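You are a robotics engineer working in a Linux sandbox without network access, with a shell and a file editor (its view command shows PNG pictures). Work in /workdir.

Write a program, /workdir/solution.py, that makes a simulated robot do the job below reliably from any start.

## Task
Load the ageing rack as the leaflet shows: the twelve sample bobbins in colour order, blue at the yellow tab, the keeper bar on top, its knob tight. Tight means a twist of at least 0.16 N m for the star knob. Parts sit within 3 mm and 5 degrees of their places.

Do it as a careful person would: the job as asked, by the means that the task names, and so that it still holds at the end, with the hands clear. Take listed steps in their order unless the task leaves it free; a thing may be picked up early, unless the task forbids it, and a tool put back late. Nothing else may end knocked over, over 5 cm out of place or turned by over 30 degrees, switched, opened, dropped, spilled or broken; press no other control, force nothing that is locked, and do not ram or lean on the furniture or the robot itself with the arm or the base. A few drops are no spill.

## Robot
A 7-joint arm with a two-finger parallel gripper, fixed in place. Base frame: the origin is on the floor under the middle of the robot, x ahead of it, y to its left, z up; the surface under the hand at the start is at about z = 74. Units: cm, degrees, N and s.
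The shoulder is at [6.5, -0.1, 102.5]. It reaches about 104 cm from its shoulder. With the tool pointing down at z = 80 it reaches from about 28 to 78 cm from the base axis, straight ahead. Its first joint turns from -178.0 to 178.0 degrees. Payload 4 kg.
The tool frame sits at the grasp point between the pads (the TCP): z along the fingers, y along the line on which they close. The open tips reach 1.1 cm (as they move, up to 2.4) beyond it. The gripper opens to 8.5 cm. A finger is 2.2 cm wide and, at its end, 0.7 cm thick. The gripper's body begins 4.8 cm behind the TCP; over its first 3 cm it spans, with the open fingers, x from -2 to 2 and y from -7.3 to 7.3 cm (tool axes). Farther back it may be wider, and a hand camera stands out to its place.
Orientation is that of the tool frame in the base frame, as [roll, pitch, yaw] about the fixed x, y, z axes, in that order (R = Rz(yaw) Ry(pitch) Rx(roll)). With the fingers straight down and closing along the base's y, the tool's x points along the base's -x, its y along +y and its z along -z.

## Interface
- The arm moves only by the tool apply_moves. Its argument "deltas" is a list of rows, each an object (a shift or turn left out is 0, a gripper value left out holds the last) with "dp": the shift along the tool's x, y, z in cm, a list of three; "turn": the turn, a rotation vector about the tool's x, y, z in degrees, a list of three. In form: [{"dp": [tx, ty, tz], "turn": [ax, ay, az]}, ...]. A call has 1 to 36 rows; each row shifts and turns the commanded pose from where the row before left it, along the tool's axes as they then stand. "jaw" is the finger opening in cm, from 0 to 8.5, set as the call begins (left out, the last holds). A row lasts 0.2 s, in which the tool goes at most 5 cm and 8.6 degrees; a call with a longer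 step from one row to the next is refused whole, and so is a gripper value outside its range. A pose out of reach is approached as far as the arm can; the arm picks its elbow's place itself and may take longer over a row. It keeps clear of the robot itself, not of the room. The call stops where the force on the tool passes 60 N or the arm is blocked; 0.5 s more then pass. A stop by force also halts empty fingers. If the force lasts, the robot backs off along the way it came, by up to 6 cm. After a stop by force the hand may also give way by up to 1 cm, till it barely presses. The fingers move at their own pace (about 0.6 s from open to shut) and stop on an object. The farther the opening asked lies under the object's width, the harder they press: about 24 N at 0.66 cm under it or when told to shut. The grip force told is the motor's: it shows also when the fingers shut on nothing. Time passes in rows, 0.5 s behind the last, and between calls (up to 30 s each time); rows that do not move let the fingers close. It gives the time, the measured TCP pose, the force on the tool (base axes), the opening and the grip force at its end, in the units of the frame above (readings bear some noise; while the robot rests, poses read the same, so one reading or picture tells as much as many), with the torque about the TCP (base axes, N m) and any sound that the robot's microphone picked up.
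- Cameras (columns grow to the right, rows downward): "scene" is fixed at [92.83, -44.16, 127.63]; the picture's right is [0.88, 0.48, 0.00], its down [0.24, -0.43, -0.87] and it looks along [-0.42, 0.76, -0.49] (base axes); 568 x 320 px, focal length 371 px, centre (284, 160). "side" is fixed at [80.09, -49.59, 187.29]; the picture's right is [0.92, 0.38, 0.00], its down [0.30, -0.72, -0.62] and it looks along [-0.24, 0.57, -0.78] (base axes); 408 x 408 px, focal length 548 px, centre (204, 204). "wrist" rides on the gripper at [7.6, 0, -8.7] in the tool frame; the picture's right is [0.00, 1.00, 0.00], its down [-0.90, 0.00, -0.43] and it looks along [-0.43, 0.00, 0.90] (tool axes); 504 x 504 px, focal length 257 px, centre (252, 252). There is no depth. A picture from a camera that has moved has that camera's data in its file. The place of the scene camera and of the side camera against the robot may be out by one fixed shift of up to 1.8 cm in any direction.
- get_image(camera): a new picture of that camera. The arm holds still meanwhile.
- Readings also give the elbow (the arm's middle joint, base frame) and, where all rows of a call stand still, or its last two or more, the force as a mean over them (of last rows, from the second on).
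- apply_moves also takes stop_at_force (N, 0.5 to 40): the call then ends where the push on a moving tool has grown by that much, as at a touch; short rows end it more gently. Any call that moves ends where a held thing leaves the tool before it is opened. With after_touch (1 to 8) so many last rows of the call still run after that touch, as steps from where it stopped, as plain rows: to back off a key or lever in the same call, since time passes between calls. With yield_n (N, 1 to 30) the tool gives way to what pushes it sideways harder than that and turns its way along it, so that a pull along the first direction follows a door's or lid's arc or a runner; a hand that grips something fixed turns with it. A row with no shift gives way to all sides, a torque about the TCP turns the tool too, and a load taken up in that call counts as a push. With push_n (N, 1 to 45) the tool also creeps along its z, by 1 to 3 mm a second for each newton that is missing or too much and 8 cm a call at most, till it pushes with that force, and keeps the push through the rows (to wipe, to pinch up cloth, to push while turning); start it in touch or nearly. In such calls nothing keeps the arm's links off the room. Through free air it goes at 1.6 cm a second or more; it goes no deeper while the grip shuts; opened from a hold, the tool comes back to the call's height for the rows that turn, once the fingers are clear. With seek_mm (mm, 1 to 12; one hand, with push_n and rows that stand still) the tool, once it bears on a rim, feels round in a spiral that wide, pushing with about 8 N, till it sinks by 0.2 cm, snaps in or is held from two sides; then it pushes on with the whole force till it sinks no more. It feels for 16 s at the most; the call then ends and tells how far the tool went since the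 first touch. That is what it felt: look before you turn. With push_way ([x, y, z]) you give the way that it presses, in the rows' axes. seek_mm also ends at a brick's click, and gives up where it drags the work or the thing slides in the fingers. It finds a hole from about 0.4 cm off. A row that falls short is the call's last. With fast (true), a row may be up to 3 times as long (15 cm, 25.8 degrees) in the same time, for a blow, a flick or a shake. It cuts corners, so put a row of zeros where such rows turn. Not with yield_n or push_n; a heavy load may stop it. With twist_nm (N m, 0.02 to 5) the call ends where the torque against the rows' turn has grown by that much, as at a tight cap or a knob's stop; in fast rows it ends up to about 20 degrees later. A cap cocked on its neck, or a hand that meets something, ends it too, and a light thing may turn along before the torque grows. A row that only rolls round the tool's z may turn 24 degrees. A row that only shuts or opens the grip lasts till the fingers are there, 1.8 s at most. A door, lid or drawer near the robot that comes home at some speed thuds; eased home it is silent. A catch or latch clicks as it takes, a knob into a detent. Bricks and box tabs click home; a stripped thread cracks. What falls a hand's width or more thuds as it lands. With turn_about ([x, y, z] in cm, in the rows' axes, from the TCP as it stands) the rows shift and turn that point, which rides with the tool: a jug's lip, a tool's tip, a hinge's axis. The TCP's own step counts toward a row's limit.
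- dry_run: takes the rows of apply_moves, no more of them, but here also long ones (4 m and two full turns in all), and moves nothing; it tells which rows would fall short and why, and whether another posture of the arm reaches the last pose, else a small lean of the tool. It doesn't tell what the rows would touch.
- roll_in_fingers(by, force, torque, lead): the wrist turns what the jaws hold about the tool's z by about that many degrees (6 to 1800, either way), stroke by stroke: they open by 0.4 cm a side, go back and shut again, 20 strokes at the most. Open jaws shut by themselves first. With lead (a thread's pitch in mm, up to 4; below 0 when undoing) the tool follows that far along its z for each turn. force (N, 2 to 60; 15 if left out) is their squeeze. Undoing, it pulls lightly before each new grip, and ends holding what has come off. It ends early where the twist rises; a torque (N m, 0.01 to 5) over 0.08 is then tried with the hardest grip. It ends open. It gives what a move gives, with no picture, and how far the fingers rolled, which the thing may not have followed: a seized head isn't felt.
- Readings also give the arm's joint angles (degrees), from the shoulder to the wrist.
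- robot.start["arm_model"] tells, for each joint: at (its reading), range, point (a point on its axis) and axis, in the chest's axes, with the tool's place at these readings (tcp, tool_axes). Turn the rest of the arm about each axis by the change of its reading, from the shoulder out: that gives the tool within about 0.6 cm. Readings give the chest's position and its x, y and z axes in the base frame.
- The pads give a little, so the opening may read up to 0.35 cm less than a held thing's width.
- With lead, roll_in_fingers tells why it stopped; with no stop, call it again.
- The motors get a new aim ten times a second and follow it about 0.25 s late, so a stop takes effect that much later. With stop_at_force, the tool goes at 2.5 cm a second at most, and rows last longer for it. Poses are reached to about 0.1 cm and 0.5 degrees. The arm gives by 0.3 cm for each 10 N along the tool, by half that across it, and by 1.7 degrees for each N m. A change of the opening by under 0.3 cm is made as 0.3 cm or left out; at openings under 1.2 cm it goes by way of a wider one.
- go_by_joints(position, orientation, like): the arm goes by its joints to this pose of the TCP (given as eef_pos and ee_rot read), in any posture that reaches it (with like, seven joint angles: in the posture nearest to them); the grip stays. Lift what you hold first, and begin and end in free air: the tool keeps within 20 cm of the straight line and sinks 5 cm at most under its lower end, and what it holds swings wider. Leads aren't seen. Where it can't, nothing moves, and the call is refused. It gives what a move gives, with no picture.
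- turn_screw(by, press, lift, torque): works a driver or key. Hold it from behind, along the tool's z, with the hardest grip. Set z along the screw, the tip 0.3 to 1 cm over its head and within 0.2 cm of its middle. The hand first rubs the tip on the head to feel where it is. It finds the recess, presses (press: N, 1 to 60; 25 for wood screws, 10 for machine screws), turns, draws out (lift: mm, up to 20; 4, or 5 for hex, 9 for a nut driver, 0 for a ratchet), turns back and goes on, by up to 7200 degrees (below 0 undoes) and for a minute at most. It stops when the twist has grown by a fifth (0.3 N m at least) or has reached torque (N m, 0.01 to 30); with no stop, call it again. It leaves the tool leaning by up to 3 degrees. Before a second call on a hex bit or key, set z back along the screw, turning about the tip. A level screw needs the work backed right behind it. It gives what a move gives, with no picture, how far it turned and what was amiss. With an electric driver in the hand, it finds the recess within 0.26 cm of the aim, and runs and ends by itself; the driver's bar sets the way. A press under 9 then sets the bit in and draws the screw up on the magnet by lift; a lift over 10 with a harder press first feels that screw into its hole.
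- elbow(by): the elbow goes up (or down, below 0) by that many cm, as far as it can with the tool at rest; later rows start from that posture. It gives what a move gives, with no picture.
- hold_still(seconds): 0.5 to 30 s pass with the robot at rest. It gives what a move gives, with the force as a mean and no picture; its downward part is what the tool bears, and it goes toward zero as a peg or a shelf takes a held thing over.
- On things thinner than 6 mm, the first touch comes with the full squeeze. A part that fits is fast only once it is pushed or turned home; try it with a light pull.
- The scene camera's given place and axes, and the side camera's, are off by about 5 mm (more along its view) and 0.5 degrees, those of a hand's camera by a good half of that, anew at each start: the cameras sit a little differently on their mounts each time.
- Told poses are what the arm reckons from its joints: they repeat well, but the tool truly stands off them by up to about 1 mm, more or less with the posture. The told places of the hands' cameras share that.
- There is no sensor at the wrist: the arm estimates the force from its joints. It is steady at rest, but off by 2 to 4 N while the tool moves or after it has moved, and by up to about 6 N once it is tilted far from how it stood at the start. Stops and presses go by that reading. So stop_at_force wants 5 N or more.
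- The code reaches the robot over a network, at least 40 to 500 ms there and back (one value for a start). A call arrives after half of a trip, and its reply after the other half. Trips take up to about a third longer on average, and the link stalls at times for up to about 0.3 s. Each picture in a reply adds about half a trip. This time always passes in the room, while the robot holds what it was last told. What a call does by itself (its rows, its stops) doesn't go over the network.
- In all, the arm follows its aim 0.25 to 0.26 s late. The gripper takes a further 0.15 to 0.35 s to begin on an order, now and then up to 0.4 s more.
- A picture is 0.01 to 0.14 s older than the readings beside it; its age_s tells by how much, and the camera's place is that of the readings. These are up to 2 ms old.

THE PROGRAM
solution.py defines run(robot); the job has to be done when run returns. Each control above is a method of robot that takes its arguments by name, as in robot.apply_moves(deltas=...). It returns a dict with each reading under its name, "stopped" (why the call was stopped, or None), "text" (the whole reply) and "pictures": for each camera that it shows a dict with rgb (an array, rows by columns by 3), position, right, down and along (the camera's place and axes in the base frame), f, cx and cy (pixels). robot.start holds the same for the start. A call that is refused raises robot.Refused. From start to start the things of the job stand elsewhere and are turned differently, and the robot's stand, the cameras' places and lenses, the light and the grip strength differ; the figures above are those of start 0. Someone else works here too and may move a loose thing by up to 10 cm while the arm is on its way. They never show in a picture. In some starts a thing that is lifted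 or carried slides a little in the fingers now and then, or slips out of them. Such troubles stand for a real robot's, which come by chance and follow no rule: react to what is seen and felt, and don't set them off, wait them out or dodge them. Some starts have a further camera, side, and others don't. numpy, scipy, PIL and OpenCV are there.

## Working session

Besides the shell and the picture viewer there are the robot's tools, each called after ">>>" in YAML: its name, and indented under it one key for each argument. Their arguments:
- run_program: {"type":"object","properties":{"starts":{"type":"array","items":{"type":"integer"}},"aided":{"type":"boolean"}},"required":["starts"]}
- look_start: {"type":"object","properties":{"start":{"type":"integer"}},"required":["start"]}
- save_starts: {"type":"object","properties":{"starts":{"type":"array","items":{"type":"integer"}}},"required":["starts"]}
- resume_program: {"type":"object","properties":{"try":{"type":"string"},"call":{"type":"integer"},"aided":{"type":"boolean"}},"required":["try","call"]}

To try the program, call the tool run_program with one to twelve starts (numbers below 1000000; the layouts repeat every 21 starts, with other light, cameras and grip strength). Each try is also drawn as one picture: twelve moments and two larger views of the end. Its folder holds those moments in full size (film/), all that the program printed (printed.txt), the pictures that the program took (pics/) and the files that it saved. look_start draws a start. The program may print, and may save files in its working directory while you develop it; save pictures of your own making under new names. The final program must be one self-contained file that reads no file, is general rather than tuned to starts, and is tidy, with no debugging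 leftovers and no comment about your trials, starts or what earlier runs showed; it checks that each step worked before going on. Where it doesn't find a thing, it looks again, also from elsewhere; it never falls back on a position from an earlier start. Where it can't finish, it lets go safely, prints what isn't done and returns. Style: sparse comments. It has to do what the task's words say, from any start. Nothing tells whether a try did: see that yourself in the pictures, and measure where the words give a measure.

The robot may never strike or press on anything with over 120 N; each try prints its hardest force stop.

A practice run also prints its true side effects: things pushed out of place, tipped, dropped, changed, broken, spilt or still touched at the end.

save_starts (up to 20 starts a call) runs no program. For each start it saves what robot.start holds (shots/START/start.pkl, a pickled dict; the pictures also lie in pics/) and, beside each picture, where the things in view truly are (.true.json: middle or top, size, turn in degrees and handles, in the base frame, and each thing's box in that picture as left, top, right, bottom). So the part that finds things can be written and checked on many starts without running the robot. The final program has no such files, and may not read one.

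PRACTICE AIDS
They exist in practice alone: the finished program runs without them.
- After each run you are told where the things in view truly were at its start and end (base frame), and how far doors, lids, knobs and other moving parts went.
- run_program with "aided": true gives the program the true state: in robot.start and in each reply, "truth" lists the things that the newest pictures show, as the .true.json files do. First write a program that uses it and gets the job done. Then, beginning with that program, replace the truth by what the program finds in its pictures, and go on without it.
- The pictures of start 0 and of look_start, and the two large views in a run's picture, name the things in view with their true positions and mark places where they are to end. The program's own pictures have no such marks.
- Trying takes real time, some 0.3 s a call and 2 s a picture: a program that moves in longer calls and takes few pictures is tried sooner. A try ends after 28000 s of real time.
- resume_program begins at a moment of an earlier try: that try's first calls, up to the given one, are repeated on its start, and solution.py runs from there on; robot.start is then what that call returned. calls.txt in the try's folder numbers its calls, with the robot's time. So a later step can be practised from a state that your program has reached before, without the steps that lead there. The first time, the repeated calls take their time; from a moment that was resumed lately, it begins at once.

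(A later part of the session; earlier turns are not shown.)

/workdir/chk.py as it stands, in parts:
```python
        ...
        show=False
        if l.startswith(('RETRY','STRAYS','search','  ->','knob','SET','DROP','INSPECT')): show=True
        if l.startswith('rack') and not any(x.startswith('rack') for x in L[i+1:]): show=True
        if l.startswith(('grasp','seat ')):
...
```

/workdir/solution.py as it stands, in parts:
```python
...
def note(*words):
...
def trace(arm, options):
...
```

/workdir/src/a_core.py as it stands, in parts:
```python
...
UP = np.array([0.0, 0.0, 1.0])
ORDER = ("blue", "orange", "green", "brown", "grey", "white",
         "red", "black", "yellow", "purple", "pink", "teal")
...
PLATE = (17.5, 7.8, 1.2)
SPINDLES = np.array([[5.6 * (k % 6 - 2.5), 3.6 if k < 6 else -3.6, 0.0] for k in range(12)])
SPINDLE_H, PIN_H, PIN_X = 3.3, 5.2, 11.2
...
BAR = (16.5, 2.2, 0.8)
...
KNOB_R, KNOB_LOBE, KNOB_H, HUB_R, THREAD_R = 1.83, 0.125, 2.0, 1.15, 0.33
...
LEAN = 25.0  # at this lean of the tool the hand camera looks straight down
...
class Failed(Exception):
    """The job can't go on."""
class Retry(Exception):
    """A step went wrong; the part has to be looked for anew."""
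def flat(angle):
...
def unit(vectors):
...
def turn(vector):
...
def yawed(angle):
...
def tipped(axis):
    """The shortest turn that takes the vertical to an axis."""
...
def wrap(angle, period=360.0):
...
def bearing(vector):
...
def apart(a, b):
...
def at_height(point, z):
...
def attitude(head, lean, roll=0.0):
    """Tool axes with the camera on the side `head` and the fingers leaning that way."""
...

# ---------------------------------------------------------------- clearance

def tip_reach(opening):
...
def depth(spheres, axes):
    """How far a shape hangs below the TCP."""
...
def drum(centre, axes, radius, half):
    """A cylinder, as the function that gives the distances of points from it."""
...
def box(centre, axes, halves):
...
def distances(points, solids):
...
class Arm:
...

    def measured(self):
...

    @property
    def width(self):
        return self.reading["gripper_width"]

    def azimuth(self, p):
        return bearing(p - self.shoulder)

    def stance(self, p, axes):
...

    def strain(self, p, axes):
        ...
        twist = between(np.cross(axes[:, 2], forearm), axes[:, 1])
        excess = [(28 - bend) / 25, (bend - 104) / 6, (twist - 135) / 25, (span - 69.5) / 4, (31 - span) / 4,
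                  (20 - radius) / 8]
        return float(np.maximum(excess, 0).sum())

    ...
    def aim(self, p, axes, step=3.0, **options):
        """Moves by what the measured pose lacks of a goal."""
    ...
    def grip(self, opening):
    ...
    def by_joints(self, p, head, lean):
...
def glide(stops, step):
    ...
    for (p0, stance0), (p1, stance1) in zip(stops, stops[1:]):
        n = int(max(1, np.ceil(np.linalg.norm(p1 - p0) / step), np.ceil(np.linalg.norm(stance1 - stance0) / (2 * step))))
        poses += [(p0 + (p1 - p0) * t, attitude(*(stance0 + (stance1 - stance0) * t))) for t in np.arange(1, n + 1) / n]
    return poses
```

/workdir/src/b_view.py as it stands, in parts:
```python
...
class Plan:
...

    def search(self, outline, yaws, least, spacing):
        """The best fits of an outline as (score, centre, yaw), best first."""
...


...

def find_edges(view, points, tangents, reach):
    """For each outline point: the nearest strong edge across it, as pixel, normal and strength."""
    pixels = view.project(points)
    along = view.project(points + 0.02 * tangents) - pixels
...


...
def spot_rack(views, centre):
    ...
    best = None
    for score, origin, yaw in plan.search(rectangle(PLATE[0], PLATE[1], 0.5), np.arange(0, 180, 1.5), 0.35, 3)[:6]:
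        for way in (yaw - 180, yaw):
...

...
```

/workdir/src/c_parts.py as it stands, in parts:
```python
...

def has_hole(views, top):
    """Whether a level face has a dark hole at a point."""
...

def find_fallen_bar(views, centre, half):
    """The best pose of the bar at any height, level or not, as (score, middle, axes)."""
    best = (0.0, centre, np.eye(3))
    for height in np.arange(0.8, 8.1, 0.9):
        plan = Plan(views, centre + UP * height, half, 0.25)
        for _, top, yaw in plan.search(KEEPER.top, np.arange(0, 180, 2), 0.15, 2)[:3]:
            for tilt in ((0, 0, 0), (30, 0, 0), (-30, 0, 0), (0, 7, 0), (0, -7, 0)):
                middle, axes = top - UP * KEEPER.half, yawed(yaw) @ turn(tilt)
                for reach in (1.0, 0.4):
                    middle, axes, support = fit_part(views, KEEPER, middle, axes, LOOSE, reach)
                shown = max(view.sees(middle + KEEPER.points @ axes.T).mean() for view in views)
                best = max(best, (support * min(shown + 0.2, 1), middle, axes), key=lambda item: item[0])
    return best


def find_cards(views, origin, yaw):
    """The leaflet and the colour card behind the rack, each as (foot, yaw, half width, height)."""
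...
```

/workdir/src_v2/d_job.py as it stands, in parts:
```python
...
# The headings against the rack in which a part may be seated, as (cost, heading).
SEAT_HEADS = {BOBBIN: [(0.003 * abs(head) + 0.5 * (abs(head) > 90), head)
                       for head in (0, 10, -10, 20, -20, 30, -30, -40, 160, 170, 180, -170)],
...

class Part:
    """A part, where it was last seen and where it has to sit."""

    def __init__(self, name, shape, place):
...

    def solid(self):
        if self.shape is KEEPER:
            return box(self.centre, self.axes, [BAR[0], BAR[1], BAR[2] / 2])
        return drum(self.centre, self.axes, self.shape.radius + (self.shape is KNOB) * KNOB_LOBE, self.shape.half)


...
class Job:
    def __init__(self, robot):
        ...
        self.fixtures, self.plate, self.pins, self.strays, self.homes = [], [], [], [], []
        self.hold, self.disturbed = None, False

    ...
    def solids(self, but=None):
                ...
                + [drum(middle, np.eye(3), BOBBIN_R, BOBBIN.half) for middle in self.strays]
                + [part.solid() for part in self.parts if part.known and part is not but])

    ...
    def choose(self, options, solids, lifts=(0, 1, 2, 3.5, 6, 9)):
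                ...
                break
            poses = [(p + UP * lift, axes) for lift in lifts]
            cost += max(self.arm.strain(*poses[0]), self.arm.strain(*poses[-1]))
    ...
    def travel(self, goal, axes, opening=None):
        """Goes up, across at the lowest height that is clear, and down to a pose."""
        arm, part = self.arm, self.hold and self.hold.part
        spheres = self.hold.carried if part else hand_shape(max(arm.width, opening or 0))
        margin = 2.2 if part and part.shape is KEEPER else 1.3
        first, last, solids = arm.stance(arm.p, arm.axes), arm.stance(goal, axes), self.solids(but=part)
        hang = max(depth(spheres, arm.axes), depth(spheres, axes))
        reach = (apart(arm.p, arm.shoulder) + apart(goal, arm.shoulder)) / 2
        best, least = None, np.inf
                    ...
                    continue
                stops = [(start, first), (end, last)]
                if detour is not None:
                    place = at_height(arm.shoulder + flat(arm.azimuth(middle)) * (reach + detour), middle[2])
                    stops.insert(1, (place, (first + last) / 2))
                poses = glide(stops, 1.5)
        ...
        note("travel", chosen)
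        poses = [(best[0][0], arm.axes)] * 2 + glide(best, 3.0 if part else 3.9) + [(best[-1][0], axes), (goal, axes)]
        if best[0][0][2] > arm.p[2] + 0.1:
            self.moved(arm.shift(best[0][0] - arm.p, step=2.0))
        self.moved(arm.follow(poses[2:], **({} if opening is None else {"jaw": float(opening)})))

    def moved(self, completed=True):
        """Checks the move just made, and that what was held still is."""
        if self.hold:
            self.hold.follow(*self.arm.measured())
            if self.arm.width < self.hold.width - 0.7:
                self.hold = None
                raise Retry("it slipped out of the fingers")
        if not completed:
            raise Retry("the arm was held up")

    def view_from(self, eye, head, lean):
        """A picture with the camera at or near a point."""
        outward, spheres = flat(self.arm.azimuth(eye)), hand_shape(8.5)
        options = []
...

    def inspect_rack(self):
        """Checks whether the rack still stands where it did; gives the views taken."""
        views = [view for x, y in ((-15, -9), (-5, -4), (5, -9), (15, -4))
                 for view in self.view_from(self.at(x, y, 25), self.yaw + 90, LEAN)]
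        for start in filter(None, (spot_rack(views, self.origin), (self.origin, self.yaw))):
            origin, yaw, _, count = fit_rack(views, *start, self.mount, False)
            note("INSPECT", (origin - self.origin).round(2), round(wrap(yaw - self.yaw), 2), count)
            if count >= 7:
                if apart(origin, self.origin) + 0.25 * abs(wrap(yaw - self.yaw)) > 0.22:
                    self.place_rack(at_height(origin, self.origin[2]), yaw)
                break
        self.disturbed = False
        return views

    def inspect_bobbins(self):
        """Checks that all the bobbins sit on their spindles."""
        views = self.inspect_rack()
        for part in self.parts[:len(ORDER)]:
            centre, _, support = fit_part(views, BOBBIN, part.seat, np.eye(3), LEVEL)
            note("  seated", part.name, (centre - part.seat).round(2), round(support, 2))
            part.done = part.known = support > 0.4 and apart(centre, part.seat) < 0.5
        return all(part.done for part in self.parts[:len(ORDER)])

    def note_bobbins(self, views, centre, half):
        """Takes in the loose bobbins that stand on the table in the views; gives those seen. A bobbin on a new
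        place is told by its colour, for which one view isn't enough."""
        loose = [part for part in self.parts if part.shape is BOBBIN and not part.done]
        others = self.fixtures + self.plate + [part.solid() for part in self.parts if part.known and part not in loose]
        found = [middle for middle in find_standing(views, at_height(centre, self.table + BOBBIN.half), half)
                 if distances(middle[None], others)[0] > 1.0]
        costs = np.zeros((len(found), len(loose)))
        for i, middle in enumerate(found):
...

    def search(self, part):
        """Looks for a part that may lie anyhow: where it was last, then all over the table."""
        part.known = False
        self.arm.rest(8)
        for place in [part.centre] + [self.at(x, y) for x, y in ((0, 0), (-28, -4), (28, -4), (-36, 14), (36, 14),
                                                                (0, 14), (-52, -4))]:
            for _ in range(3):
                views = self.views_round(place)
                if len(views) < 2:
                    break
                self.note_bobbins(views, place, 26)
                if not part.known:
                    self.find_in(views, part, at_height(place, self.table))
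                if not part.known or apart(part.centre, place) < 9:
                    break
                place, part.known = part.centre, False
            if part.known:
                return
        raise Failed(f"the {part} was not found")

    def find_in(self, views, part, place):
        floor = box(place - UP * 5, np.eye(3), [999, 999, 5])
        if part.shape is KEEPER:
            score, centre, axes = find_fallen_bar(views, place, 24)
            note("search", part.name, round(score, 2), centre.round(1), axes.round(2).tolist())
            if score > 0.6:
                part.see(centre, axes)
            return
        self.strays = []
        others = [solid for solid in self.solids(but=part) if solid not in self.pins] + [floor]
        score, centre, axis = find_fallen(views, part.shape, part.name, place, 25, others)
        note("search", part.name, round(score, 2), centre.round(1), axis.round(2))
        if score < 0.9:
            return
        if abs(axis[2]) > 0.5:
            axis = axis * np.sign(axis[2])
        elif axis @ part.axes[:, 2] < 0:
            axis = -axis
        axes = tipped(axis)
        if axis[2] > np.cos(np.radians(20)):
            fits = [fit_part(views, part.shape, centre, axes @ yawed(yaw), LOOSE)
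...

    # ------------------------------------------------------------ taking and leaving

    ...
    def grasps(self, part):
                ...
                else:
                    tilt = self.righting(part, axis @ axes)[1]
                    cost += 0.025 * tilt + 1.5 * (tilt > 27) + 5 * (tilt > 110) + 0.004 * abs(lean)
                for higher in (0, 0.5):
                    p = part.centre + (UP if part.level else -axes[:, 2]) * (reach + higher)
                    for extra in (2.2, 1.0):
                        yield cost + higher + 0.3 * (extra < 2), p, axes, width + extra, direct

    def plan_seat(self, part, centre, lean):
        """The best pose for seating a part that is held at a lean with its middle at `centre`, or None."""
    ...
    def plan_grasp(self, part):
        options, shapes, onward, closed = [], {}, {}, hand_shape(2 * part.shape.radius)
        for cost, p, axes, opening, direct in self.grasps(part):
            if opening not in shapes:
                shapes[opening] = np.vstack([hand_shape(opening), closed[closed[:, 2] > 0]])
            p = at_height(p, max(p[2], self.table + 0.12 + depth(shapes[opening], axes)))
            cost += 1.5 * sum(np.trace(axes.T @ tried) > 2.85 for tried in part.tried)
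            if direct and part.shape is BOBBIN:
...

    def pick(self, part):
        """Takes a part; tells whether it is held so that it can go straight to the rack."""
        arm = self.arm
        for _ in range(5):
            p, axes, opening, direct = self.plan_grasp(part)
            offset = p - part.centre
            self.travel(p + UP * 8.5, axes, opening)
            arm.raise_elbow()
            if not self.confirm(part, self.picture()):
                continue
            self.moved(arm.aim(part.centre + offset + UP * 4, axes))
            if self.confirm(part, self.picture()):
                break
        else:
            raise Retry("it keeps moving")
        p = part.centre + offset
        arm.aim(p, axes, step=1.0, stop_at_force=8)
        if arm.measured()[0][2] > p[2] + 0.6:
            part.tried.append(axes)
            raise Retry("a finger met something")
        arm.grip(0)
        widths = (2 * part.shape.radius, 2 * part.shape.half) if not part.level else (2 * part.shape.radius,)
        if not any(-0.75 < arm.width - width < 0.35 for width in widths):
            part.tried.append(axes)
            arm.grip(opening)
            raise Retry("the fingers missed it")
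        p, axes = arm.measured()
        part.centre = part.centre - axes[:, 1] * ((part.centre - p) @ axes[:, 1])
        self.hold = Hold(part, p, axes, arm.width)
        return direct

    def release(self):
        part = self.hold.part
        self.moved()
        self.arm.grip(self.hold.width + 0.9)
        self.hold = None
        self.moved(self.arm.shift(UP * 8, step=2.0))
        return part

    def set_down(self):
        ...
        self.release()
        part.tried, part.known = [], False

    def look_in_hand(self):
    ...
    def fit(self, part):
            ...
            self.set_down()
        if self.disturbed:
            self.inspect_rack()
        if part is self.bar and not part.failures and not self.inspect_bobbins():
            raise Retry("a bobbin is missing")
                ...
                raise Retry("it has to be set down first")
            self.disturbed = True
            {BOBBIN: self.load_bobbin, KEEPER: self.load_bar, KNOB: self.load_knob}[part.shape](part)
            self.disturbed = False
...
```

```bash
cd /workdir && python - <<'E'
s=open('src/a_core.py').read()
def rep(a,b,cnt=1):
    global s
    assert s.count(a)>=1,a
    s=s.replace(a,b) if cnt==0 else s.replace(a,b,cnt)
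rep('''# ---------------------------------------------------------------- clearance
''','''def way_up(axes):
    """The steepest way on which open fingers can come and go: square to the line on which they close."""
    return unit(UP - axes[:, 1] * axes[2, 1])


# ---------------------------------------------------------------- clearance
''')
rep('''    def azimuth(self, p):''','''    @property
    def tangled(self):
        """Whether the joints have drifted far from their usual posture."""
        q = self.reading["joint angles"]
        return q[5] < 0 or max(abs(q[0] - self.azimuth(self.p)), abs(q[2]), abs(q[4])) > 105

    def azimuth(self, p):''')
rep('''excess = [(28 - bend) / 25, (bend - 104) / 6, (twist - 135) / 25, (span - 69.5) / 4, (31 - span) / 4,
                  (20 - radius) / 8]''','''excess = [(28 - bend) / 25, (12 - bend) / 3, (bend - 104) / 6, (twist - 135) / 25, (span - 69.5) / 4,
                  (31 - span) / 4, (20 - radius) / 8]''')
rep('''        n = int(max(1, np.ceil(np.linalg.norm(p1 - p0) / step), np.ceil(np.linalg.norm(stance1 - stance0) / (2 * step))))
        poses += [(p0 + (p1 - p0) * t, attitude(*(stance0 + (stance1 - stance0) * t))) for t in np.arange(1, n + 1) / n]
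    return poses''','''        n = int(np.ceil(max(np.linalg.norm(p1 - p0), np.linalg.norm(stance1 - stance0) / 2) / step - 0.1))
        poses += [(p0 + (p1 - p0) * k / n, attitude(*(stance0 + (stance1 - stance0) * k / n))) for k in range(1, n + 1)]
    return poses or [(stops[-1][0], attitude(*stops[-1][1]))]''')
open('src/a_core.py','w').write(s)

s=open('src/b_view.py').read()
rep('''

def find_edges(''','''RACK = Shape(PLATE[1], PLATE[2] / 2, [(rectangle(PLATE[0], PLATE[1], 0.5), 1, True)])


def find_edges(''')
rep("plan.search(rectangle(PLATE[0], PLATE[1], 0.5), np","plan.search(RACK.top, np")
open('src/b_view.py','w').write(s)

s=open('src/c_parts.py').read()
a=s.index('def find_fallen_bar'); b=s.index('def find_cards')
s=s[:a]+'''def find_fallen_bar(views, centre, half):
    """Likely poses (score, middle, axes) of the bar at any height, level or not."""
    found = []
    for height in np.arange(0.8, 8.1, 0.9):
        plan = Plan(views, centre + UP * height, half, 0.25)
        for _, top, yaw in plan.search(KEEPER.top, np.arange(0, 180, 2), 0.15, 2)[:3]:
            for tilt in ((0, 0, 0), (30, 0, 0), (-30, 0, 0), (0, 7, 0), (0, -7, 0)):
                middle, axes = top - UP * KEEPER.half, yawed(yaw) @ turn(tilt)
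                for reach in (1.0, 0.4):
                    middle, axes, support = fit_part(views, KEEPER, middle, axes, LOOSE, reach)
                shown = max(view.sees(middle + KEEPER.points @ axes.T).mean() for view in views)
                found.append((1.6 * support * min(shown + 0.2, 1), middle, axes))
    return found


'''+s[b:]
a=s.index('def has_hole'); 
open('src/c_parts.py','w').write(s)

s=open('src/d_job.py').read()
rep('''    def solid(self):
        if self.shape is KEEPER:
            return box(self.centre, self.axes, [BAR[0], BAR[1], BAR[2] / 2])
        return drum(self.centre, self.axes, self.shape.radius + (self.shape is KNOB) * KNOB_LOBE, self.shape.half)
''','''    def solid(self, centre, axes):
        if self.shape is KEEPER:
            return box(centre, axes, [BAR[0], BAR[1], BAR[2] / 2])
        return drum(centre, axes, self.shape.radius + (self.shape is KNOB) * KNOB_LOBE, self.shape.half)
''')
rep("part.solid()","part.solid(part.centre, part.axes)",0)
rep("self.hold, self.disturbed = None, False","self.hold, self.held_up = None, False")
rep("            poses = [(p + UP * lift, axes) for lift in lifts]","            poses = [(p + way_up(axes) * lift, axes) for lift in lifts]")
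rep('''        arm, part = self.arm, self.hold and self.hold.part
        spheres =''','''        arm, part = self.arm, self.hold and self.hold.part
        if self.held_up or arm.tangled:
            self.untangle()
        spheres =''')
rep('''        hang = max(depth(spheres, arm.axes), depth(spheres, axes))
''','''        mild = [np.array([head, np.clip(lean, 0, 35), 0]) for head, lean, _ in (first, last)]
        hang = max(depth(spheres, attitude(*stance)) for stance in (first, last, *mild))
''')
rep('''                stops = [(start, first), (end, last)]
''','''                stops = [(start, first), (start, mild[0]), (end, mild[1]), (end, last)]
''')
rep("stops.insert(1, (place, (first + last) / 2))","stops.insert(2, (place, np.mean(mild, 0)))")
rep('''        poses = [(best[0][0], arm.axes)] * 2 + glide(best, 3.0 if part else 3.9) + [(best[-1][0], axes), (goal, axes)]
        if best[0][0][2] > arm.p[2] + 0.1:
            self.moved(arm.shift(best[0][0] - arm.p, step=2.0))
        self.moved(arm.follow(poses[2:], **({} if opening is None else {"jaw": float(opening)})))
''','''        if best[0][0][2] > arm.p[2] + 0.1:
            self.moved(arm.shift(best[0][0] - arm.p, step=2.0))
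        poses = glide(best, 3.0 if part else 3.9) + [(best[-1][0], axes), (goal, axes)]
        self.moved(arm.follow(poses, **({} if opening is None else {"jaw": float(opening)})))

    def untangle(self):
        """Takes the arm up into free air and back to its usual posture."""
        arm, self.held_up = self.arm, False
        note("UNTANGLE", np.round(arm.reading["joint angles"]))
        azimuth = arm.azimuth(arm.p)
        home = at_height(arm.shoulder + flat(azimuth) * 40, self.table + 38)
        arm.shift(UP * max(self.table + 24 - arm.p[2], 0), step=2.0)
        arm.follow([(home, arm.axes)], step=3.0)
        with contextlib.suppress(self.robot.Refused):
            arm.by_joints(home, azimuth, LEAN)
        self.moved()
''')
rep('''        if not completed:
            raise''','''        if not completed:
            self.held_up = True
            raise''')
a=s.index('    def inspect_rack'); b=s.index('    def inspect_bobbins')
s=s[:a]+'''    def inspect_rack(self):
        """Finds out where the rack stands now; gives the views taken."""
        for height in (25, 37, 25):
            views = [view for x, y in ((-15, -9), (-5, -4), (5, -9), (15, -4))
                     for view in self.view_from(self.at(x, y, height), self.yaw + 90, LEAN)]
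            fits = [fit_rack(views, *start, self.mount, False)
                    for start in ((self.origin, self.yaw), spot_rack(views, self.origin)) if start]
            origin, yaw, _, count = max(fits, key=lambda fit: fit[3])
            shift = apart(origin, self.origin) + 0.25 * abs(wrap(yaw - self.yaw))
            note("INSPECT", (origin - self.origin).round(2), round(wrap(yaw - self.yaw), 2), count)
            if count >= 7 and shift > 0.22:
                self.place_rack(at_height(origin, self.origin[2]), yaw)
            if count >= 7 and shift < 2 and height < 30:
                break
        return views

    def rack_shows(self, view):
        """Whether a number, the plate's edge or a seated bobbin shows in a view right where it should."""
        axes = yawed(self.yaw)
        for k, pixel in read_numbers(view, self.origin, axes):
            number = self.at(*NUMBERS[k])
            if np.linalg.norm(view.project(number) - pixel) < 0.15 * view.scale(number):
                return True
        for shape, centre in [(RACK, self.origin)] + [(BOBBIN, p.seat) for p in self.parts[:len(ORDER)] if p.done]:
            if view.sees(centre + shape.top[0] @ axes.T).sum() > 40:
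                found, _, support = fit_part([view], shape, centre, axes, LEVEL * 0.3)
                if support > 0.5 and apart(found, centre) < 0.3:
                    return True
        return False

'''+s[b:]
a=s.index('    def search'); b=s.index('    # ------------------------------------------------------------ taking and leaving')
s=s[:a]+'''    def search(self, part):
        """Looks for a part that may lie anyhow: where it was last, then all over the table."""
        best = (DOUBTFUL, None, None)
        for place in [part.centre] + [self.at(x, y) for x, y in ((0, 0), (-28, -4), (28, -4), (-36, 14), (36, 14),
                                                                (0, 14), (-52, -4))]:
            for _ in range(3):
                found = self.find_in(self.views_round(place), part, at_height(place, self.table))
                if found[0] < DOUBTFUL or apart(found[1], place) < 9:
                    break
                place = found[1]
            best = max(best, found, key=lambda item: item[0])
            if best[0] >= SURE:
                break
        if best[1] is None:
            raise Failed(f"the {part} was not found")
        part.see(*best[1:])

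    def find_in(self, views, part, place):
        """The best pose (score, middle, axes) of a lost part in the views."""
        if len(views) > 1 and part in self.note_bobbins(views, place, 26):
            part.known = False
            return 2 * SURE, part.centre, part.axes
        self.strays = []
        solids = [solid for solid in self.solids() if solid not in self.pins]
        solids.append(box(place - UP * 5, np.eye(3), [999, 999, 5]))
        tips = np.array([self.at(x, y, SPINDLE_H) for x, y, _ in SPINDLES]
                        + [self.at(x, 0, PIN_H) for x in (-PIN_X, 0, PIN_X)])

        def borne(score, centre, axes):
            """Takes off a pose's score for sinking into things or floating."""
            gap = distances(centre + part.shape.points @ axes.T, solids).min()
            air = min(gap, part.solid(centre, axes)(tips).min())
            return score - np.clip(-gap - 0.45, 0, 0.5) - 0.4 * np.clip(air - 0.6, 0, 1), centre, axes

        poses = (find_fallen_bar(views, place, 24) if part.shape is KEEPER else
                 find_fallen(views, part.shape, part.name, place, 25, solids)) if len(views) > 1 else []
        score, centre, axes = max([borne(*pose) for pose in poses] + [(0.0, place, None)], key=lambda item: item[0])
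        note("search", part.name, round(score, 2), centre.round(1), score and axes[:, 2].round(2))
        if score < DOUBTFUL:
            return score, centre, axes
        if part.shape is BOBBIN:
            axes = tipped(axes[:, 2] * np.sign(axes[2, 2]))
        if part.shape is BOBBIN or part.tilt(axes[:, 2]) < 12:
            centre, axes, _ = fit_part(views, part.shape, centre, axes, LOOSE * 0.3)
        if part.tilt(axes[:, 2]) < 4:
            axes = yawed(bearing(axes[:, 0]))
        note("  ->", ((centre - self.origin) @ yawed(self.yaw)).round(2), round(part.tilt(axes[:, 2]), 1))
        return score, centre, axes

    def confirm(self, part):
        """Looks whether a part that stood in the open still does; tells whether all is as it was."""
        before, strays = part.centre, len(self.strays)
        if part.shape is KEEPER and part.level:
            freedom = motions(np.eye(3)[:2], [UP * 2])
            centre, axes, support = fit_part([self.picture()], KEEPER, before, part.axes, freedom, 0.5)
            found = support > 0.5
            if found:
                part.see(centre, axes)
        elif not part.level or abs(before[2] - self.table - part.shape.half) > 0.4:
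            found = True
        elif part.shape is BOBBIN:
            found = part in self.note_bobbins([self.picture()], before, 15)
        else:
            found = self.note_knob([self.picture()], before, 14)
        if not found:
            raise Retry("it is no longer there")
        return apart(part.centre, before) < 0.5 and len(self.strays) <= strays

'''+s[b:]
rep('''                    tilt = self.righting(part, axis @ axes)[1]
                    cost += 0.025 * tilt + 1.5 * (tilt > 27) + 5 * (tilt > 110) + 0.004 * abs(lean)
                for higher in (0, 0.5):
                    p = part.centre + (UP if part.level else -axes[:, 2]) * (reach + higher)
                    for extra in (2.2, 1.0):
                        yield cost + higher + 0.3 * (extra < 2), p, axes, width + extra, direct
''','''                    tilt = self.righting(part, axis @ axes)[1]
                    cost += 0.012 * tilt + 1.3 * (tilt > 27) + 5 * (tilt > 110) + 0.004 * abs(lean)
                by_ends = abs(y @ axis) > 0.9
                for higher in (0, 0.8, 1.7) if by_ends and part.shape is BOBBIN else (0, 0.5):
                    p = part.centre + (UP if part.level else -axes[:, 2]) * (reach + higher)
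                    for extra in (2.2, 1.0):
                        yield cost + higher * (0.4 if by_ends else 1) + 0.3 * (extra < 2), p, axes, width + extra, direct
''')
rep("cost += 1.5 * sum(np.trace(axes.T @ tried) > 2.85 for tried in part.tried)","cost += 1.5 * sum(np.trace(axes.T @ other) > 2.85 for other in tried)")
rep('''        for cost, p, axes, opening, direct in self.grasps(part):
''','''        tried = [axes for centre, axes in part.tried if apart(centre, part.centre) < 1]
        for cost, p, axes, opening, direct in self.grasps(part):
''')
a=s.index('    def pick'); b=s.index('    def release')
s=s[:a]+'''    def pick(self, part):
        """Takes a part; tells whether it is held so that it can go straight to the rack."""
        arm = self.arm
        for _ in range(5):
            p, axes, opening, direct = self.plan_grasp(part)
            offset, way = p - part.centre, way_up(axes)
            part.tried.append((part.centre, axes))
            self.travel(p + way * 8.5, axes, opening)
            arm.raise_elbow()
            if self.confirm(part):
                self.moved(arm.aim(part.centre + offset + way * 4, axes))
                if self.confirm(part):
                    break
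            part.tried.pop()
        else:
            raise Retry("it keeps moving")
        p = part.centre + offset
        arm.aim(p, axes, step=1.0, stop_at_force=8)
        if arm.measured()[0][2] > p[2] + 0.6:
            arm.shift(way * 4, step=2.0)
            raise Retry("a finger met something")
        arm.grip(0)
        widths = (2 * part.shape.radius, 2 * part.shape.half) if not part.level else (2 * part.shape.radius,)
        if not any(-0.75 < arm.width - width < 0.35 for width in widths):
            arm.grip(opening)
            arm.shift(way * 6, step=2.0)
            raise Retry("the fingers missed it")
        p, axes = arm.measured()
        part.centre = part.centre - axes[:, 1] * ((part.centre - p) @ axes[:, 1])
        self.hold, part.tried = Hold(part, p, axes, arm.width), []
        return direct

'''+s[b:]
rep("        part.tried, part.known = [], False\n","        part.known = False\n")
rep('''        self.moved()
        p, axes = self.arm.measured()
        across =''','''        self.moved()
        if not part.failures and not self.rack_shows(view):
            raise Retry("the rack seems to have moved")
        p, axes = self.arm.measured()
        across =''')
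rep('''        if self.disturbed:
            self.inspect_rack()
''','')
rep('''        if not part.known:
            self.search(part)
''','''        if not part.known:
            self.inspect_rack()
            self.search(part)
''')
rep("            self.disturbed = True\n","")
rep("            self.disturbed = False\n","")
rep('''SEAT_HEADS = {''','''SEAT_HEADS = {''')
rep('''

class Part:''','''# Scores in the search for a lost part: below the first it isn't there, from the second on it is.
DOUBTFUL, SURE = 0.85, 1.2


class Part:''')
open('src/d_job.py','w').write(s)
E
grep -n "disturbed\|has_hole" src/[a-d]_*.py
cat > src/x_stress.py <<'E'


DROPS = dict.fromkeys(ORDER, 1) | {"keeper bar": 2, "knob": 2}
STRESS_OPTS


class StressArm(Arm):
    drop = False

    def follow(self, poses, step=4.0, **options):
        rows = self.rows(poses, step)
        if self.drop and len(poses) > 2:
            self.drop = False
            k = int(self.rng.uniform(0.15, 0.85) * len(rows))
            if k and not self.run(rows[:k]):
                return False
            note("DROP at", self.p.round(1), k, len(rows))
            self.run((rows[k:] + [{"dp": [0.0] * 3, "turn": [0.0] * 3}] * 3)[:3], jaw=min(self.width + 1.0, 8.5))
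            self.grip(1.5)
            return False
        return self.run(rows, **options)


class StressJob(Job):
    def __init__(self, robot):
        super().__init__(robot)
        self.arm = StressArm(robot)
        self.arm.rng = np.random.default_rng(int(abs(np.asarray(robot.start["pictures"]["wrist"]["rgb"], float).sum())))
        self.dropped = []

    def carry_to_rack(self, part, height):
        if self.dropped.count(part) < DROPS.get(part.name, 0):
            self.dropped.append(part)
            self.arm.drop = True
        super().carry_to_rack(part, height)

    def search(self, part):
        try:
            super().search(part)
        finally:
            for t in self.robot.get_image(camera="scene")["truth"]:
                if part.name in t["name"]:
                    note("  truth", ((np.array(t["centre"]) - self.origin) @ yawed(self.yaw)).round(1), t["tilt"])


def print(*words):
    note("PRINT", *words)
    if "Stopped" in words[0] or "loaded" in words[0]:
        import builtins
        builtins.print(*words)


def run(robot):
    StressJob(robot).work()
E
cat > mks.sh <<'E'
sed "s/STRESS_OPTS/$1/" src/x_stress.py > v/xs.py && sh mk.sh v/xs.py && python -m py_compile solution.py
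E
sh mks.sh ""; python - <<'E'
s=open('/workdir/chk.py').read()
s=s.replace("'DROP','INSPECT')","'DROP','UNTANGLE','  truth')").replace("        if l.startswith('rack') and","        if l.startswith('INSPECT') and (int(l.split()[-1])<9 or max(abs(float(x)) for x in re.search(r'\\[(.*?)\\]',l)[1].split()[:2])>0.2): show=True\n        if l.startswith('rack') and")
open('/workdir/chk.py','w').write(s)
E
```

```text
src/c_parts.py:51:def has_hole(views, top):
src/d_job.py:334:            if (score > 0.4 and distances(middle[None], others)[0] > 1.0 and not has_hole(views, top)
1630 solution.py
```

>>> run_program:
  starts: [2,3,4]
  aided: true

```text
start 2: the program crashed; ended at 1 s after 1 calls; force stops 0; side effects: none; picture: runs/015_start2/film.png
truly, at the start (base frame, cm): blue sample bobbin middle [69.5, 17.3, 75.8], turned -117.0 degrees; orange sample bobbin middle [35.5, 66.1, 75.8], turned -57.0 degrees; green sample bobbin middle [78.7, 21.5, 75.8], turned -52.0 degrees; brown sample bobbin middle [17.9, 67.4, 75.8], turned -160.0 degrees; grey sample bobbin middle [65.9, 2.5, 75.8], turned 129.0 degrees; white sample bobbin middle [19.1, 53.0, 75.8], turned 3.0 degrees; red sample bobbin middle [25.9, 69.1, 75.8], turned 46.0 degrees; black sample bobbin middle [75.9, 11.9, 75.8], turned -173.0 degrees; yellow sample bobbin middle [73.0, 26.6, 75.8], turned 105.0 degrees; purple sample bobbin middle [29.2, 59.8, 75.8], turned -62.0 degrees; pink sample bobbin middle [59.0, 14.7, 75.8], turned -22.0 degrees; teal sample bobbin middle [11.6, 58.0, 75.8], turned 63.0 degrees; keeper bar middle [35.9, 30.8, 75.6], turned -44.0 degrees; star knob middle [54.6, 7.1, 75.0], turned 19.0 degrees; ageing rack middle [48.1, 41.0, 77.2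], turned -45.0 degrees
truly, at the end (base frame, cm): blue sample bobbin middle [69.5, 17.3, 75.8], turned -117.0 degrees; orange sample bobbin middle [35.5, 66.1, 75.8], turned -57.0 degrees; green sample bobbin middle [78.7, 21.5, 75.8], turned -52.0 degrees; brown sample bobbin middle [17.9, 67.4, 75.8], turned -160.0 degrees; grey sample bobbin middle [65.9, 2.5, 75.8], turned 129.0 degrees; white sample bobbin middle [19.1, 53.0, 75.8], turned 3.0 degrees; red sample bobbin middle [25.9, 69.1, 75.8], turned 46.0 degrees; black sample bobbin middle [75.9, 11.9, 75.8], turned -173.0 degrees; yellow sample bobbin middle [73.0, 26.6, 75.8], turned 105.0 degrees; purple sample bobbin middle [29.2, 59.8, 75.8], turned -62.0 degrees; pink sample bobbin middle [59.0, 14.7, 75.8], turned -22.0 degrees; teal sample bobbin middle [11.6, 58.0, 75.8], turned 63.0 degrees; keeper bar middle [35.9, 30.8, 75.6], turned -44.0 degrees; star knob middle [54.6, 7.1, 75.0], turned 19.0 degrees; ageing rack middle [48.1, 41.0, 77.2], turned -45.0 degrees
Traceback (most recent call last):
  File "solution.py", line 1630, in run
    StressJob(robot).work()
    ~~~~~~~~~~~~~~~~~~~~~^^
  File "solution.py", line 1541, in work
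    self.survey()
    ~~~~~~~~~~~^^
  File "solution.py", line 1061, in survey
    wide = self.find_rack()
  File "solution.py", line 1037, in find_rack
    arm.follow([(at_height(arm.p, max(arm.p[2], TABLE_GUESS + 36)), arm.axes)], jaw=8.5)
    ~~~~~~~~~~^^^^^^^^^^^^^^^^^^^^^^^^^^^^^^^^^^^^^^^^^^^^^^^^^^^^^^^^^^^^^^^^^^^^^^^^^^
  File "solution.py", line 1597, in follow
    return self.run(rows, **options)
           ~~~~~~~~^^^^^^^^^^^^^^^^^
  File "solution.py", line 232, in run
    trace(self, options)
    ~~~~~^^^^^^^^^^^^^^^
  File "solution.py", line 1575, in trace
    note('  .', l['clock'], arm.p.round(2), 'hl', np.round(arm.stance(arm.p, arm.axes)), 'err', (p - arm.p).round(2), Rotation.from_matrix(R @ arm.axes.T).as_rotvec(degrees=True).round(1),
    ~~~~^^^^^^^^^^^^^^^^^^^^^^^^^^^^^^^^^^^^^^^^^^^^^^^^^^^^^^^^^^^^^^^^^^^^^^^^^^^^^^^^^^^^^^^^^^^^^^^^^^^^^^^^^^^^^^^^^^^^^^^^^^^^^^^^^^^^^^^^^^^^^^^^^^^^^^^^^^^^^^^^^^^^^^^^^^^^^^^^^^^^
  File "solution.py", line 1567, in note
    print(*words, file=TRACE, flush=True)
    ~~~~~^^^^^^^^^^^^^^^^^^^^^^^^^^^^^^^^
TypeError: print() got an unexpected keyword argument 'file'

start 3: the program crashed; ended at 1 s after 1 calls; force stops 0; side effects: none; picture: runs/015_start3/film.png
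truly, at the start (base frame, cm): blue sample bobbin middle [72.6, 7.2, 75.8], turned -127.0 degrees; orange sample bobbin middle [39.0, 51.6, 75.8], turned -113.0 degrees; green sample bobbin middle [83.2, 12.1, 75.8], turned -147.0 degrees; brown sample bobbin middle [27.3, 54.6, 75.8], turned -146.0 degrees; grey sample bobbin middle [68.9, 14.9, 75.8], turned -123.0 degrees; white sample bobbin middle [21.8, 35.7, 75.8], turned 100.0 degrees; red sample bobbin middle [26.3, 64.4, 75.8], turned 163.0 degrees; black sample bobbin middle [76.5, -4.2, 75.8], turned -114.0 degrees; yellow sample bobbin middle [76.1, 19.5, 75.8], turned -55.0 degrees; purple sample bobbin middle [28.5, 43.5, 75.8], turned -8.0 degrees; pink sample bobbin middle [62.2, 7.5, 75.8], turned -107.0 degrees; teal sample bobbin middle [19.4, 48.2, 75.8], turned -48.0 degrees; keeper bar middle [39.1, 21.5, 75.6], turned -49.0 degrees; star knob middle [53.9, 1.7, 75.0], turned -113.0 degrees; ageing rack middle [51.6, 30.4, 77.2], turned -45.0 degrees
truly, at the end (base frame, cm): blue sample bobbin middle [72.6, 7.2, 75.8], turned -127.0 degrees; orange sample bobbin middle [39.0, 51.6, 75.8], turned -113.0 degrees; green sample bobbin middle [83.2, 12.1, 75.8], turned -147.0 degrees; brown sample bobbin middle [27.3, 54.6, 75.8], turned -146.0 degrees; grey sample bobbin middle [68.9, 14.9, 75.8], turned -123.0 degrees; white sample bobbin middle [21.8, 35.7, 75.8], turned 100.0 degrees; red sample bobbin middle [26.3, 64.4, 75.8], turned 163.0 degrees; black sample bobbin middle [76.5, -4.2, 75.8], turned -114.0 degrees; yellow sample bobbin middle [76.1, 19.5, 75.8], turned -55.0 degrees; purple sample bobbin middle [28.5, 43.5, 75.8], turned -8.0 degrees; pink sample bobbin middle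 [62.2, 7.5, 75.8], turned -107.0 degrees; teal sample bobbin middle [19.4, 48.2, 75.8], turned -48.0 degrees; keeper bar middle [39.1, 21.5, 75.6], turned -49.0 degrees; star knob middle [53.9, 1.7, 75.0], turned -113.0 degrees; ageing rack middle [51.6, 30.4, 77.2], turned -45.0 degrees
Traceback (most recent call last):
  File "solution.py", line 1630, in run
    StressJob(robot).work()
    ~~~~~~~~~~~~~~~~~~~~~^^
  File "solution.py", line 1541, in work
    self.survey()
    ~~~~~~~~~~~^^
  File "solution.py", line 1061, in survey
    wide = self.find_rack()
  File "solution.py", line 1037, in find_rack
    arm.follow([(at_height(arm.p, max(arm.p[2], TABLE_GUESS + 36)), arm.axes)], jaw=8.5)
    ~~~~~~~~~~^^^^^^^^^^^^^^^^^^^^^^^^^^^^^^^^^^^^^^^^^^^^^^^^^^^^^^^^^^^^^^^^^^^^^^^^^^
  File "solution.py", line 1597, in follow
    return self.run(rows, **options)
           ~~~~~~~~^^^^^^^^^^^^^^^^^
  File "solution.py", line 232, in run
    trace(self, options)
    ~~~~~^^^^^^^^^^^^^^^
  File "solution.py", line 1575, in trace
    note('  .', l['clock'], arm.p.round(2), 'hl', np.round(arm.stance(arm.p, arm.axes)), 'err', (p - arm.p).round(2), Rotation.from_matrix(R @ arm.axes.T).as_rotvec(degrees=True).round(1),
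    ~~~~^^^^^^^^^^^^^^^^^^^^^^^^^^^^^^^^^^^^^^^^^^^^^^^^^^^^^^^^^^^^^^^^^^^^^^^^^^^^^^^^^^^^^^^^^^^^^^^^^^^^^^^^^^^^^^^^^^^^^^^^^^^^^^^^^^^^^^^^^^^^^^^^^^^^^^^^^^^^^^^^^^^^^^^^^^^^^^^^^^^^
  File "solution.py", line 1567, in note
    print(*words, file=TRACE, flush=True)
    ~~~~~^^^^^^^^^^^^^^^^^^^^^^^^^^^^^^^^
TypeError: print() got an unexpected keyword argument 'file'

start 4: the program crashed; ended at 1 s after 1 calls; force stops 0; side effects: none; picture: runs/015_start4/film.png
truly, at the start (base frame, cm): blue sample bobbin middle [65.5, 8.2, 75.8], turned -61.0 degrees; orange sample bobbin middle [35.0, 57.3, 75.8], turned -69.0 degrees; green sample bobbin middle [85.3, 7.9, 75.8], turned -141.0 degrees; brown sample bobbin middle [21.9, 57.6, 75.8], turned -13.0 degrees; grey sample bobbin middle [67.9, -9.8, 75.8], turned 49.0 degrees; white sample bobbin middle [25.1, 36.9, 75.8], turned -152.0 degrees; red sample bobbin middle [24.3, 69.2, 75.8], turned 79.0 degrees; black sample bobbin middle [75.8, 3.4, 75.8], turned -70.0 degrees; yellow sample bobbin middle [75.7, 21.6, 75.8], turned -3.0 degrees; purple sample bobbin middle [30.6, 42.6, 75.8], turned -139.0 degrees; pink sample bobbin middle [58.2, -3.2, 75.8], turned -137.0 degrees; teal sample bobbin middle [16.1, 45.7, 75.8], turned 154.0 degrees; keeper bar middle [39.6, 20.3, 75.6], turned -42.0 degrees; star knob middle [53.6, 4.0, 75.0], turned -96.0 degrees; ageing rack middle [51.6, 30.4, 77.2], turned -45.0 degrees
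truly, at the end (base frame, cm): blue sample bobbin middle [65.5, 8.2, 75.8], turned -61.0 degrees; orange sample bobbin middle [35.0, 57.3, 75.8], turned -69.0 degrees; green sample bobbin middle [85.3, 7.9, 75.8], turned -141.0 degrees; brown sample bobbin middle [21.9, 57.6, 75.8], turned -13.0 degrees; grey sample bobbin middle [67.9, -9.8, 75.8], turned 49.0 degrees; white sample bobbin middle [25.1, 36.9, 75.8], turned -152.0 degrees; red sample bobbin middle [24.3, 69.2, 75.8], turned 79.0 degrees; black sample bobbin middle [75.8, 3.4, 75.8], turned -70.0 degrees; yellow sample bobbin middle [75.7, 21.6, 75.8], turned -3.0 degrees; purple sample bobbin middle [30.6, 42.6, 75.8], turned -139.0 degrees; pink sample bobbin middle [58.2, -3.2, 75.8], turned -137.0 degrees; teal sample bobbin middle [16.1, 45.7, 75.8], turned 154.0 degrees; keeper bar middle [39.6, 20.3, 75.6], turned -42.0 degrees; star knob middle [53.6, 4.0, 75.0], turned -96.0 degrees
Traceback (most recent call last):
  File "solution.py", line 1630, in run
    StressJob(robot).work()
    ~~~~~~~~~~~~~~~~~~~~~^^
  File "solution.py", line 1541, in work
    self.survey()
    ~~~~~~~~~~~^^
  File "solution.py", line 1061, in survey
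    wide = self.find_rack()
  File "solution.py", line 1037, in find_rack
    arm.follow([(at_height(arm.p, max(arm.p[2], TABLE_GUESS + 36)), arm.axes)], jaw=8.5)
    ~~~~~~~~~~^^^^^^^^^^^^^^^^^^^^^^^^^^^^^^^^^^^^^^^^^^^^^^^^^^^^^^^^^^^^^^^^^^^^^^^^^^
  File "solution.py", line 1597, in follow
    return self.run(rows, **options)
           ~~~~~~~~^^^^^^^^^^^^^^^^^
  File "solution.py", line 232, in run
    trace(self, options)
    ~~~~~^^^^^^^^^^^^^^^
  File "solution.py", line 1575, in trace
    note('  .', l['clock'], arm.p.round(2), 'hl', np.round(arm.stance(arm.p, arm.axes)), 'err', (p - arm.p).round(2), Rotation.from_matrix(R @ arm.axes.T).as_rotvec(degrees=True).round(1),
    ~~~~^^^^^^^^^^^^^^^^^^^^^^^^^^^^^^^^^^^^^^^^^^^^^^^^^^^^^^^^^^^^^^^^^^^^^^^^^^^^^^^^^^^^^^^^^^^^^^^^^^^^^^^^^^^^^^^^^^^^^^^^^^^^^^^^^^^^^^^^^^^^^^^^^^^^^^^^^^^^^^^^^^^^^^^^^^^^^^^^^^^^
  File "solution.py", line 1567, in note
    print(*words, file=TRACE, flush=True)
    ~~~~~^^^^^^^^^^^^^^^^^^^^^^^^^^^^^^^^
TypeError: print() got an unexpected keyword argument 'file'
```

```bash
cd /workdir && python - <<'E'
s=open('src/x_stress.py').read()
a=s.index('def print'); b=s.index('def run(robot)')
s=s[:a]+'''def print(*words, **k):
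    import builtins
    if k or "Stopped" in words[0] or "loaded" in words[0]:
        builtins.print(*words, **k)


'''+s[b:]
open('src/x_stress.py','w').write(s)
E
sh mks.sh ""
```

```text
1629 solution.py
```

>>> run_program:
  starts: [2]
  aided: true

```text
start 2: the program ran to its end; ended at 1120 s after 687 calls; force stops 0; side effects: none; picture: runs/016_start2/film.png
truly, at the start (base frame, cm): blue sample bobbin middle [69.5, 17.3, 75.8], turned -117.0 degrees; orange sample bobbin middle [35.5, 66.1, 75.8], turned -57.0 degrees; green sample bobbin middle [78.7, 21.5, 75.8], turned -52.0 degrees; brown sample bobbin middle [17.9, 67.4, 75.8], turned -160.0 degrees; grey sample bobbin middle [65.9, 2.5, 75.8], turned 129.0 degrees; white sample bobbin middle [19.1, 53.0, 75.8], turned 3.0 degrees; red sample bobbin middle [25.9, 69.1, 75.8], turned 46.0 degrees; black sample bobbin middle [75.9, 11.9, 75.8], turned -173.0 degrees; yellow sample bobbin middle [73.0, 26.6, 75.8], turned 105.0 degrees; purple sample bobbin middle [29.2, 59.8, 75.8], turned -62.0 degrees; pink sample bobbin middle [59.0, 14.7, 75.8], turned -22.0 degrees; teal sample bobbin middle [11.6, 58.0, 75.8], turned 63.0 degrees; keeper bar middle [35.9, 30.8, 75.6], turned -44.0 degrees; star knob middle [54.6, 7.1, 75.0], turned 19.0 degrees; ageing rack middle [48.1, 41.0, 77.2], turned -45.0 degrees
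truly, at the end (base frame, cm): blue sample bobbin middle [41.5, 52.8, 77.0], turned 111.0 degrees; orange sample bobbin middle [45.4, 48.8, 77.0], turned 6.0 degrees; green sample bobbin middle [49.4, 44.9, 77.0], turned -108.0 degrees; brown sample bobbin middle [53.3, 40.9, 77.0], turned -61.0 degrees; grey sample bobbin middle [57.3, 36.9, 77.0], turned 48.0 degrees; white sample bobbin middle [61.3, 33.0, 77.0], turned -29.0 degrees; red sample bobbin middle [36.4, 47.7, 77.0], turned 60.0 degrees; black sample bobbin middle [40.3, 43.7, 77.0], turned -155.0 degrees; yellow sample bobbin middle [44.3, 39.8, 77.0], turned 31.0 degrees; purple sample bobbin middle [48.3, 35.8, 77.0], turned 0.0 degrees; pink sample bobbin middle [52.2, 31.9, 77.0], turned -16.0 degrees; teal sample bobbin middle [56.2, 27.9, 77.0], turned 128.0 degrees; keeper bar middle [49.4, 40.9, 80.4], turned -45.0 degrees; star knob middle [54.6, 7.1, 75.0], turned 19.0 degrees; ageing rack middle [48.1, 41.0, 77.2], turned -45.0 degrees; leaflet middle [57.4, 70.9, 87.3], turned -45.0 degrees
Stopped: the keeper bar is out of reach. Not fitted: keeper bar, knob.
```

```bash
cd /workdir && python chk.py runs/016_start2 | cut -c1-150
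```

```text
== runs/016_start2
30 rack [48.81 40.41 75.08] -45.03 [-0.36  0.25 -0.44  0.32 -0.27 -0.12] 101
62 DROP at [50.8 40.9 86.6] 10 17
65 RETRY blue it slipped out of the fingers
86 search blue 1.46 [60.4 48.3 76.1] [-0.98  0.22 -0.01]
87   -> [ 2.57 13.81  0.95] 86.6
98 search blue 1.64 [60.4 48.4 75.9] [-0.98  0.21 -0.05]
99   -> [ 2.51 13.8   1.11] 88.8
100   truth [ 2.6 13.8  1.1] 90
101 grasp blue ((2.79, 1.45), ([-9., 45., -4.])) ((0.78), (6.6000000000000005, False)) 
107 RETRY blue it has to be set down first
108 SET DOWN blue
138   truth [27.3 -1.3  0.7] 0
176 DROP at [41.  56.5 85.1] 5 11
179 RETRY orange it slipped out of the fingers
243 DROP at [69.6 28.6 85.1] 4 15
246 RETRY green it slipped out of the fingers
268   truth [20.8  6.2  0.7] 0
306 DROP at [39.2 51.5 86.8] 9 17
309 RETRY brown it slipped out of the fingers
329 search brown 1.46 [36.9 51.7 77.2] [-0.78 -0.62 -0.02]
330   -> [-16.39  -0.45   2.02] 86.9
343 search brown 1.28 [37.  51.7 77.1] [-0.76 -0.64 -0.05]
344   -> [-16.34  -0.39   2.06] 89.9
345   truth [-16.3  -0.4   2.3] 90
346 grasp brown ((4.05, 0.41), ([43., 35., -6.])) ((0.9), (6.6000000000000005, False)) 
352 RETRY brown it has to be set down first
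353 SET DOWN brown
354 UNTANGLE [ 90.  50.  31. 108.   3.  -1. -37.]
385   truth [26.7 -1.4  0.7] 0
424 DROP at [60.2 25.5 86.6] 8 14
427 RETRY grey it slipped out of the fingers
448 search grey 1.59 [59.8 30.7 76.8] [0.01 0.01 1.  ]
449   -> [14.58  0.89  1.83] 0.0
450   truth [14.6  0.8  1.9] 0
482 DROP at [29.7 47.8 86.8] 4 18
485 RETRY white it slipped out of the fingers
506 search white 1.3 [33.5 46.4 76.9] [-0.11  0.07 -0.99]
507   -> [-14.79  -6.57   1.8 ] 0.0
508   truth [-14.7  -6.7   1.9] 0
538 DROP at [28.2 64.3 85.1] 3 16
541 RETRY red it slipped out of the fingers
561 search red 1.73 [23.5 65.3 76.1] [-1.   -0.04 -0.06]
562   -> [-35.56  -0.32   0.87] 86.7
563   truth [-35.4  -0.4   1.1] 90
564 grasp red ((2.81, 2.16), ([2., 0., 3.])) ((1.1), (6.6000000000000005, False)) 
570 RETRY red it has to be set down first
571 SET DOWN red
598   truth [-42.1  -3.8   0.7] 180
631 DROP at [64.4 21.8 86.7] 5 18
632   . 690.0 [57.85 27.8  86.74] hl [-40.  15.  -0.]  ... } heard: thud
634 RETRY black it slipped out of the fingers
667   truth [29.8 -2.1  0.7] 180
701 DROP at [59.9 32.6 86.7] 5 13
704 RETRY yellow it slipped out of the fingers
723 search yellow 1.78 [61.8 32.9 80.6] [-0.02  0.01  1.  ]
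724   -> [14.5   3.94  5.42] 0.0
734 search yellow 1.79 [61.8 33.  80.4] [-0.02  0.01 -1.  ]
735   -> [14.49  3.93  5.41] 0.0
736   truth [14.5  3.9  5.5] 0
766 DROP at [38.7 47.7 86.7] 10 22
769 RETRY purple it slipped out of the fingers
820 DROP at [52.2 31.9 85.1] 7 9
823 RETRY pink it slipped out of the fingers
841 search pink 1.72 [52.1 31.9 76.9] [-0.01 -0.   -1.  ]
842   -> [ 8.37 -3.65  1.82] 0.0
843   truth [ 8.5 -3.7  1.9] 0
856 DROP at [37.7 40.6 85. ] 14 26
859 RETRY teal it slipped out of the fingers
878   truth [ -7.1 -10.6   0.7] 180
930 DROP at [44.3 37.4 87.2] 4 8
933 RETRY keeper bar it slipped out of the fingers
951 search keeper bar 1.39 [46.4 38.6 79. ] [-0.   -0.01  1.  ]
952   -> [-0.48 -2.99  3.97] 0.0
953   truth [-0.4 -3.   4.1] 0
963 DROP at [42.6 42.4 87.1] 0 3
966 RETRY keeper bar it slipped out of the fingers
984 search keeper bar 1.51 [49.4 41.  80.3] [0.42 0.41 0.81]
985   -> [0.03 0.85 5.2 ] 36.2
986   truth [0.1 0.8 5.3] 37
987 grasp keeper bar None None 
```

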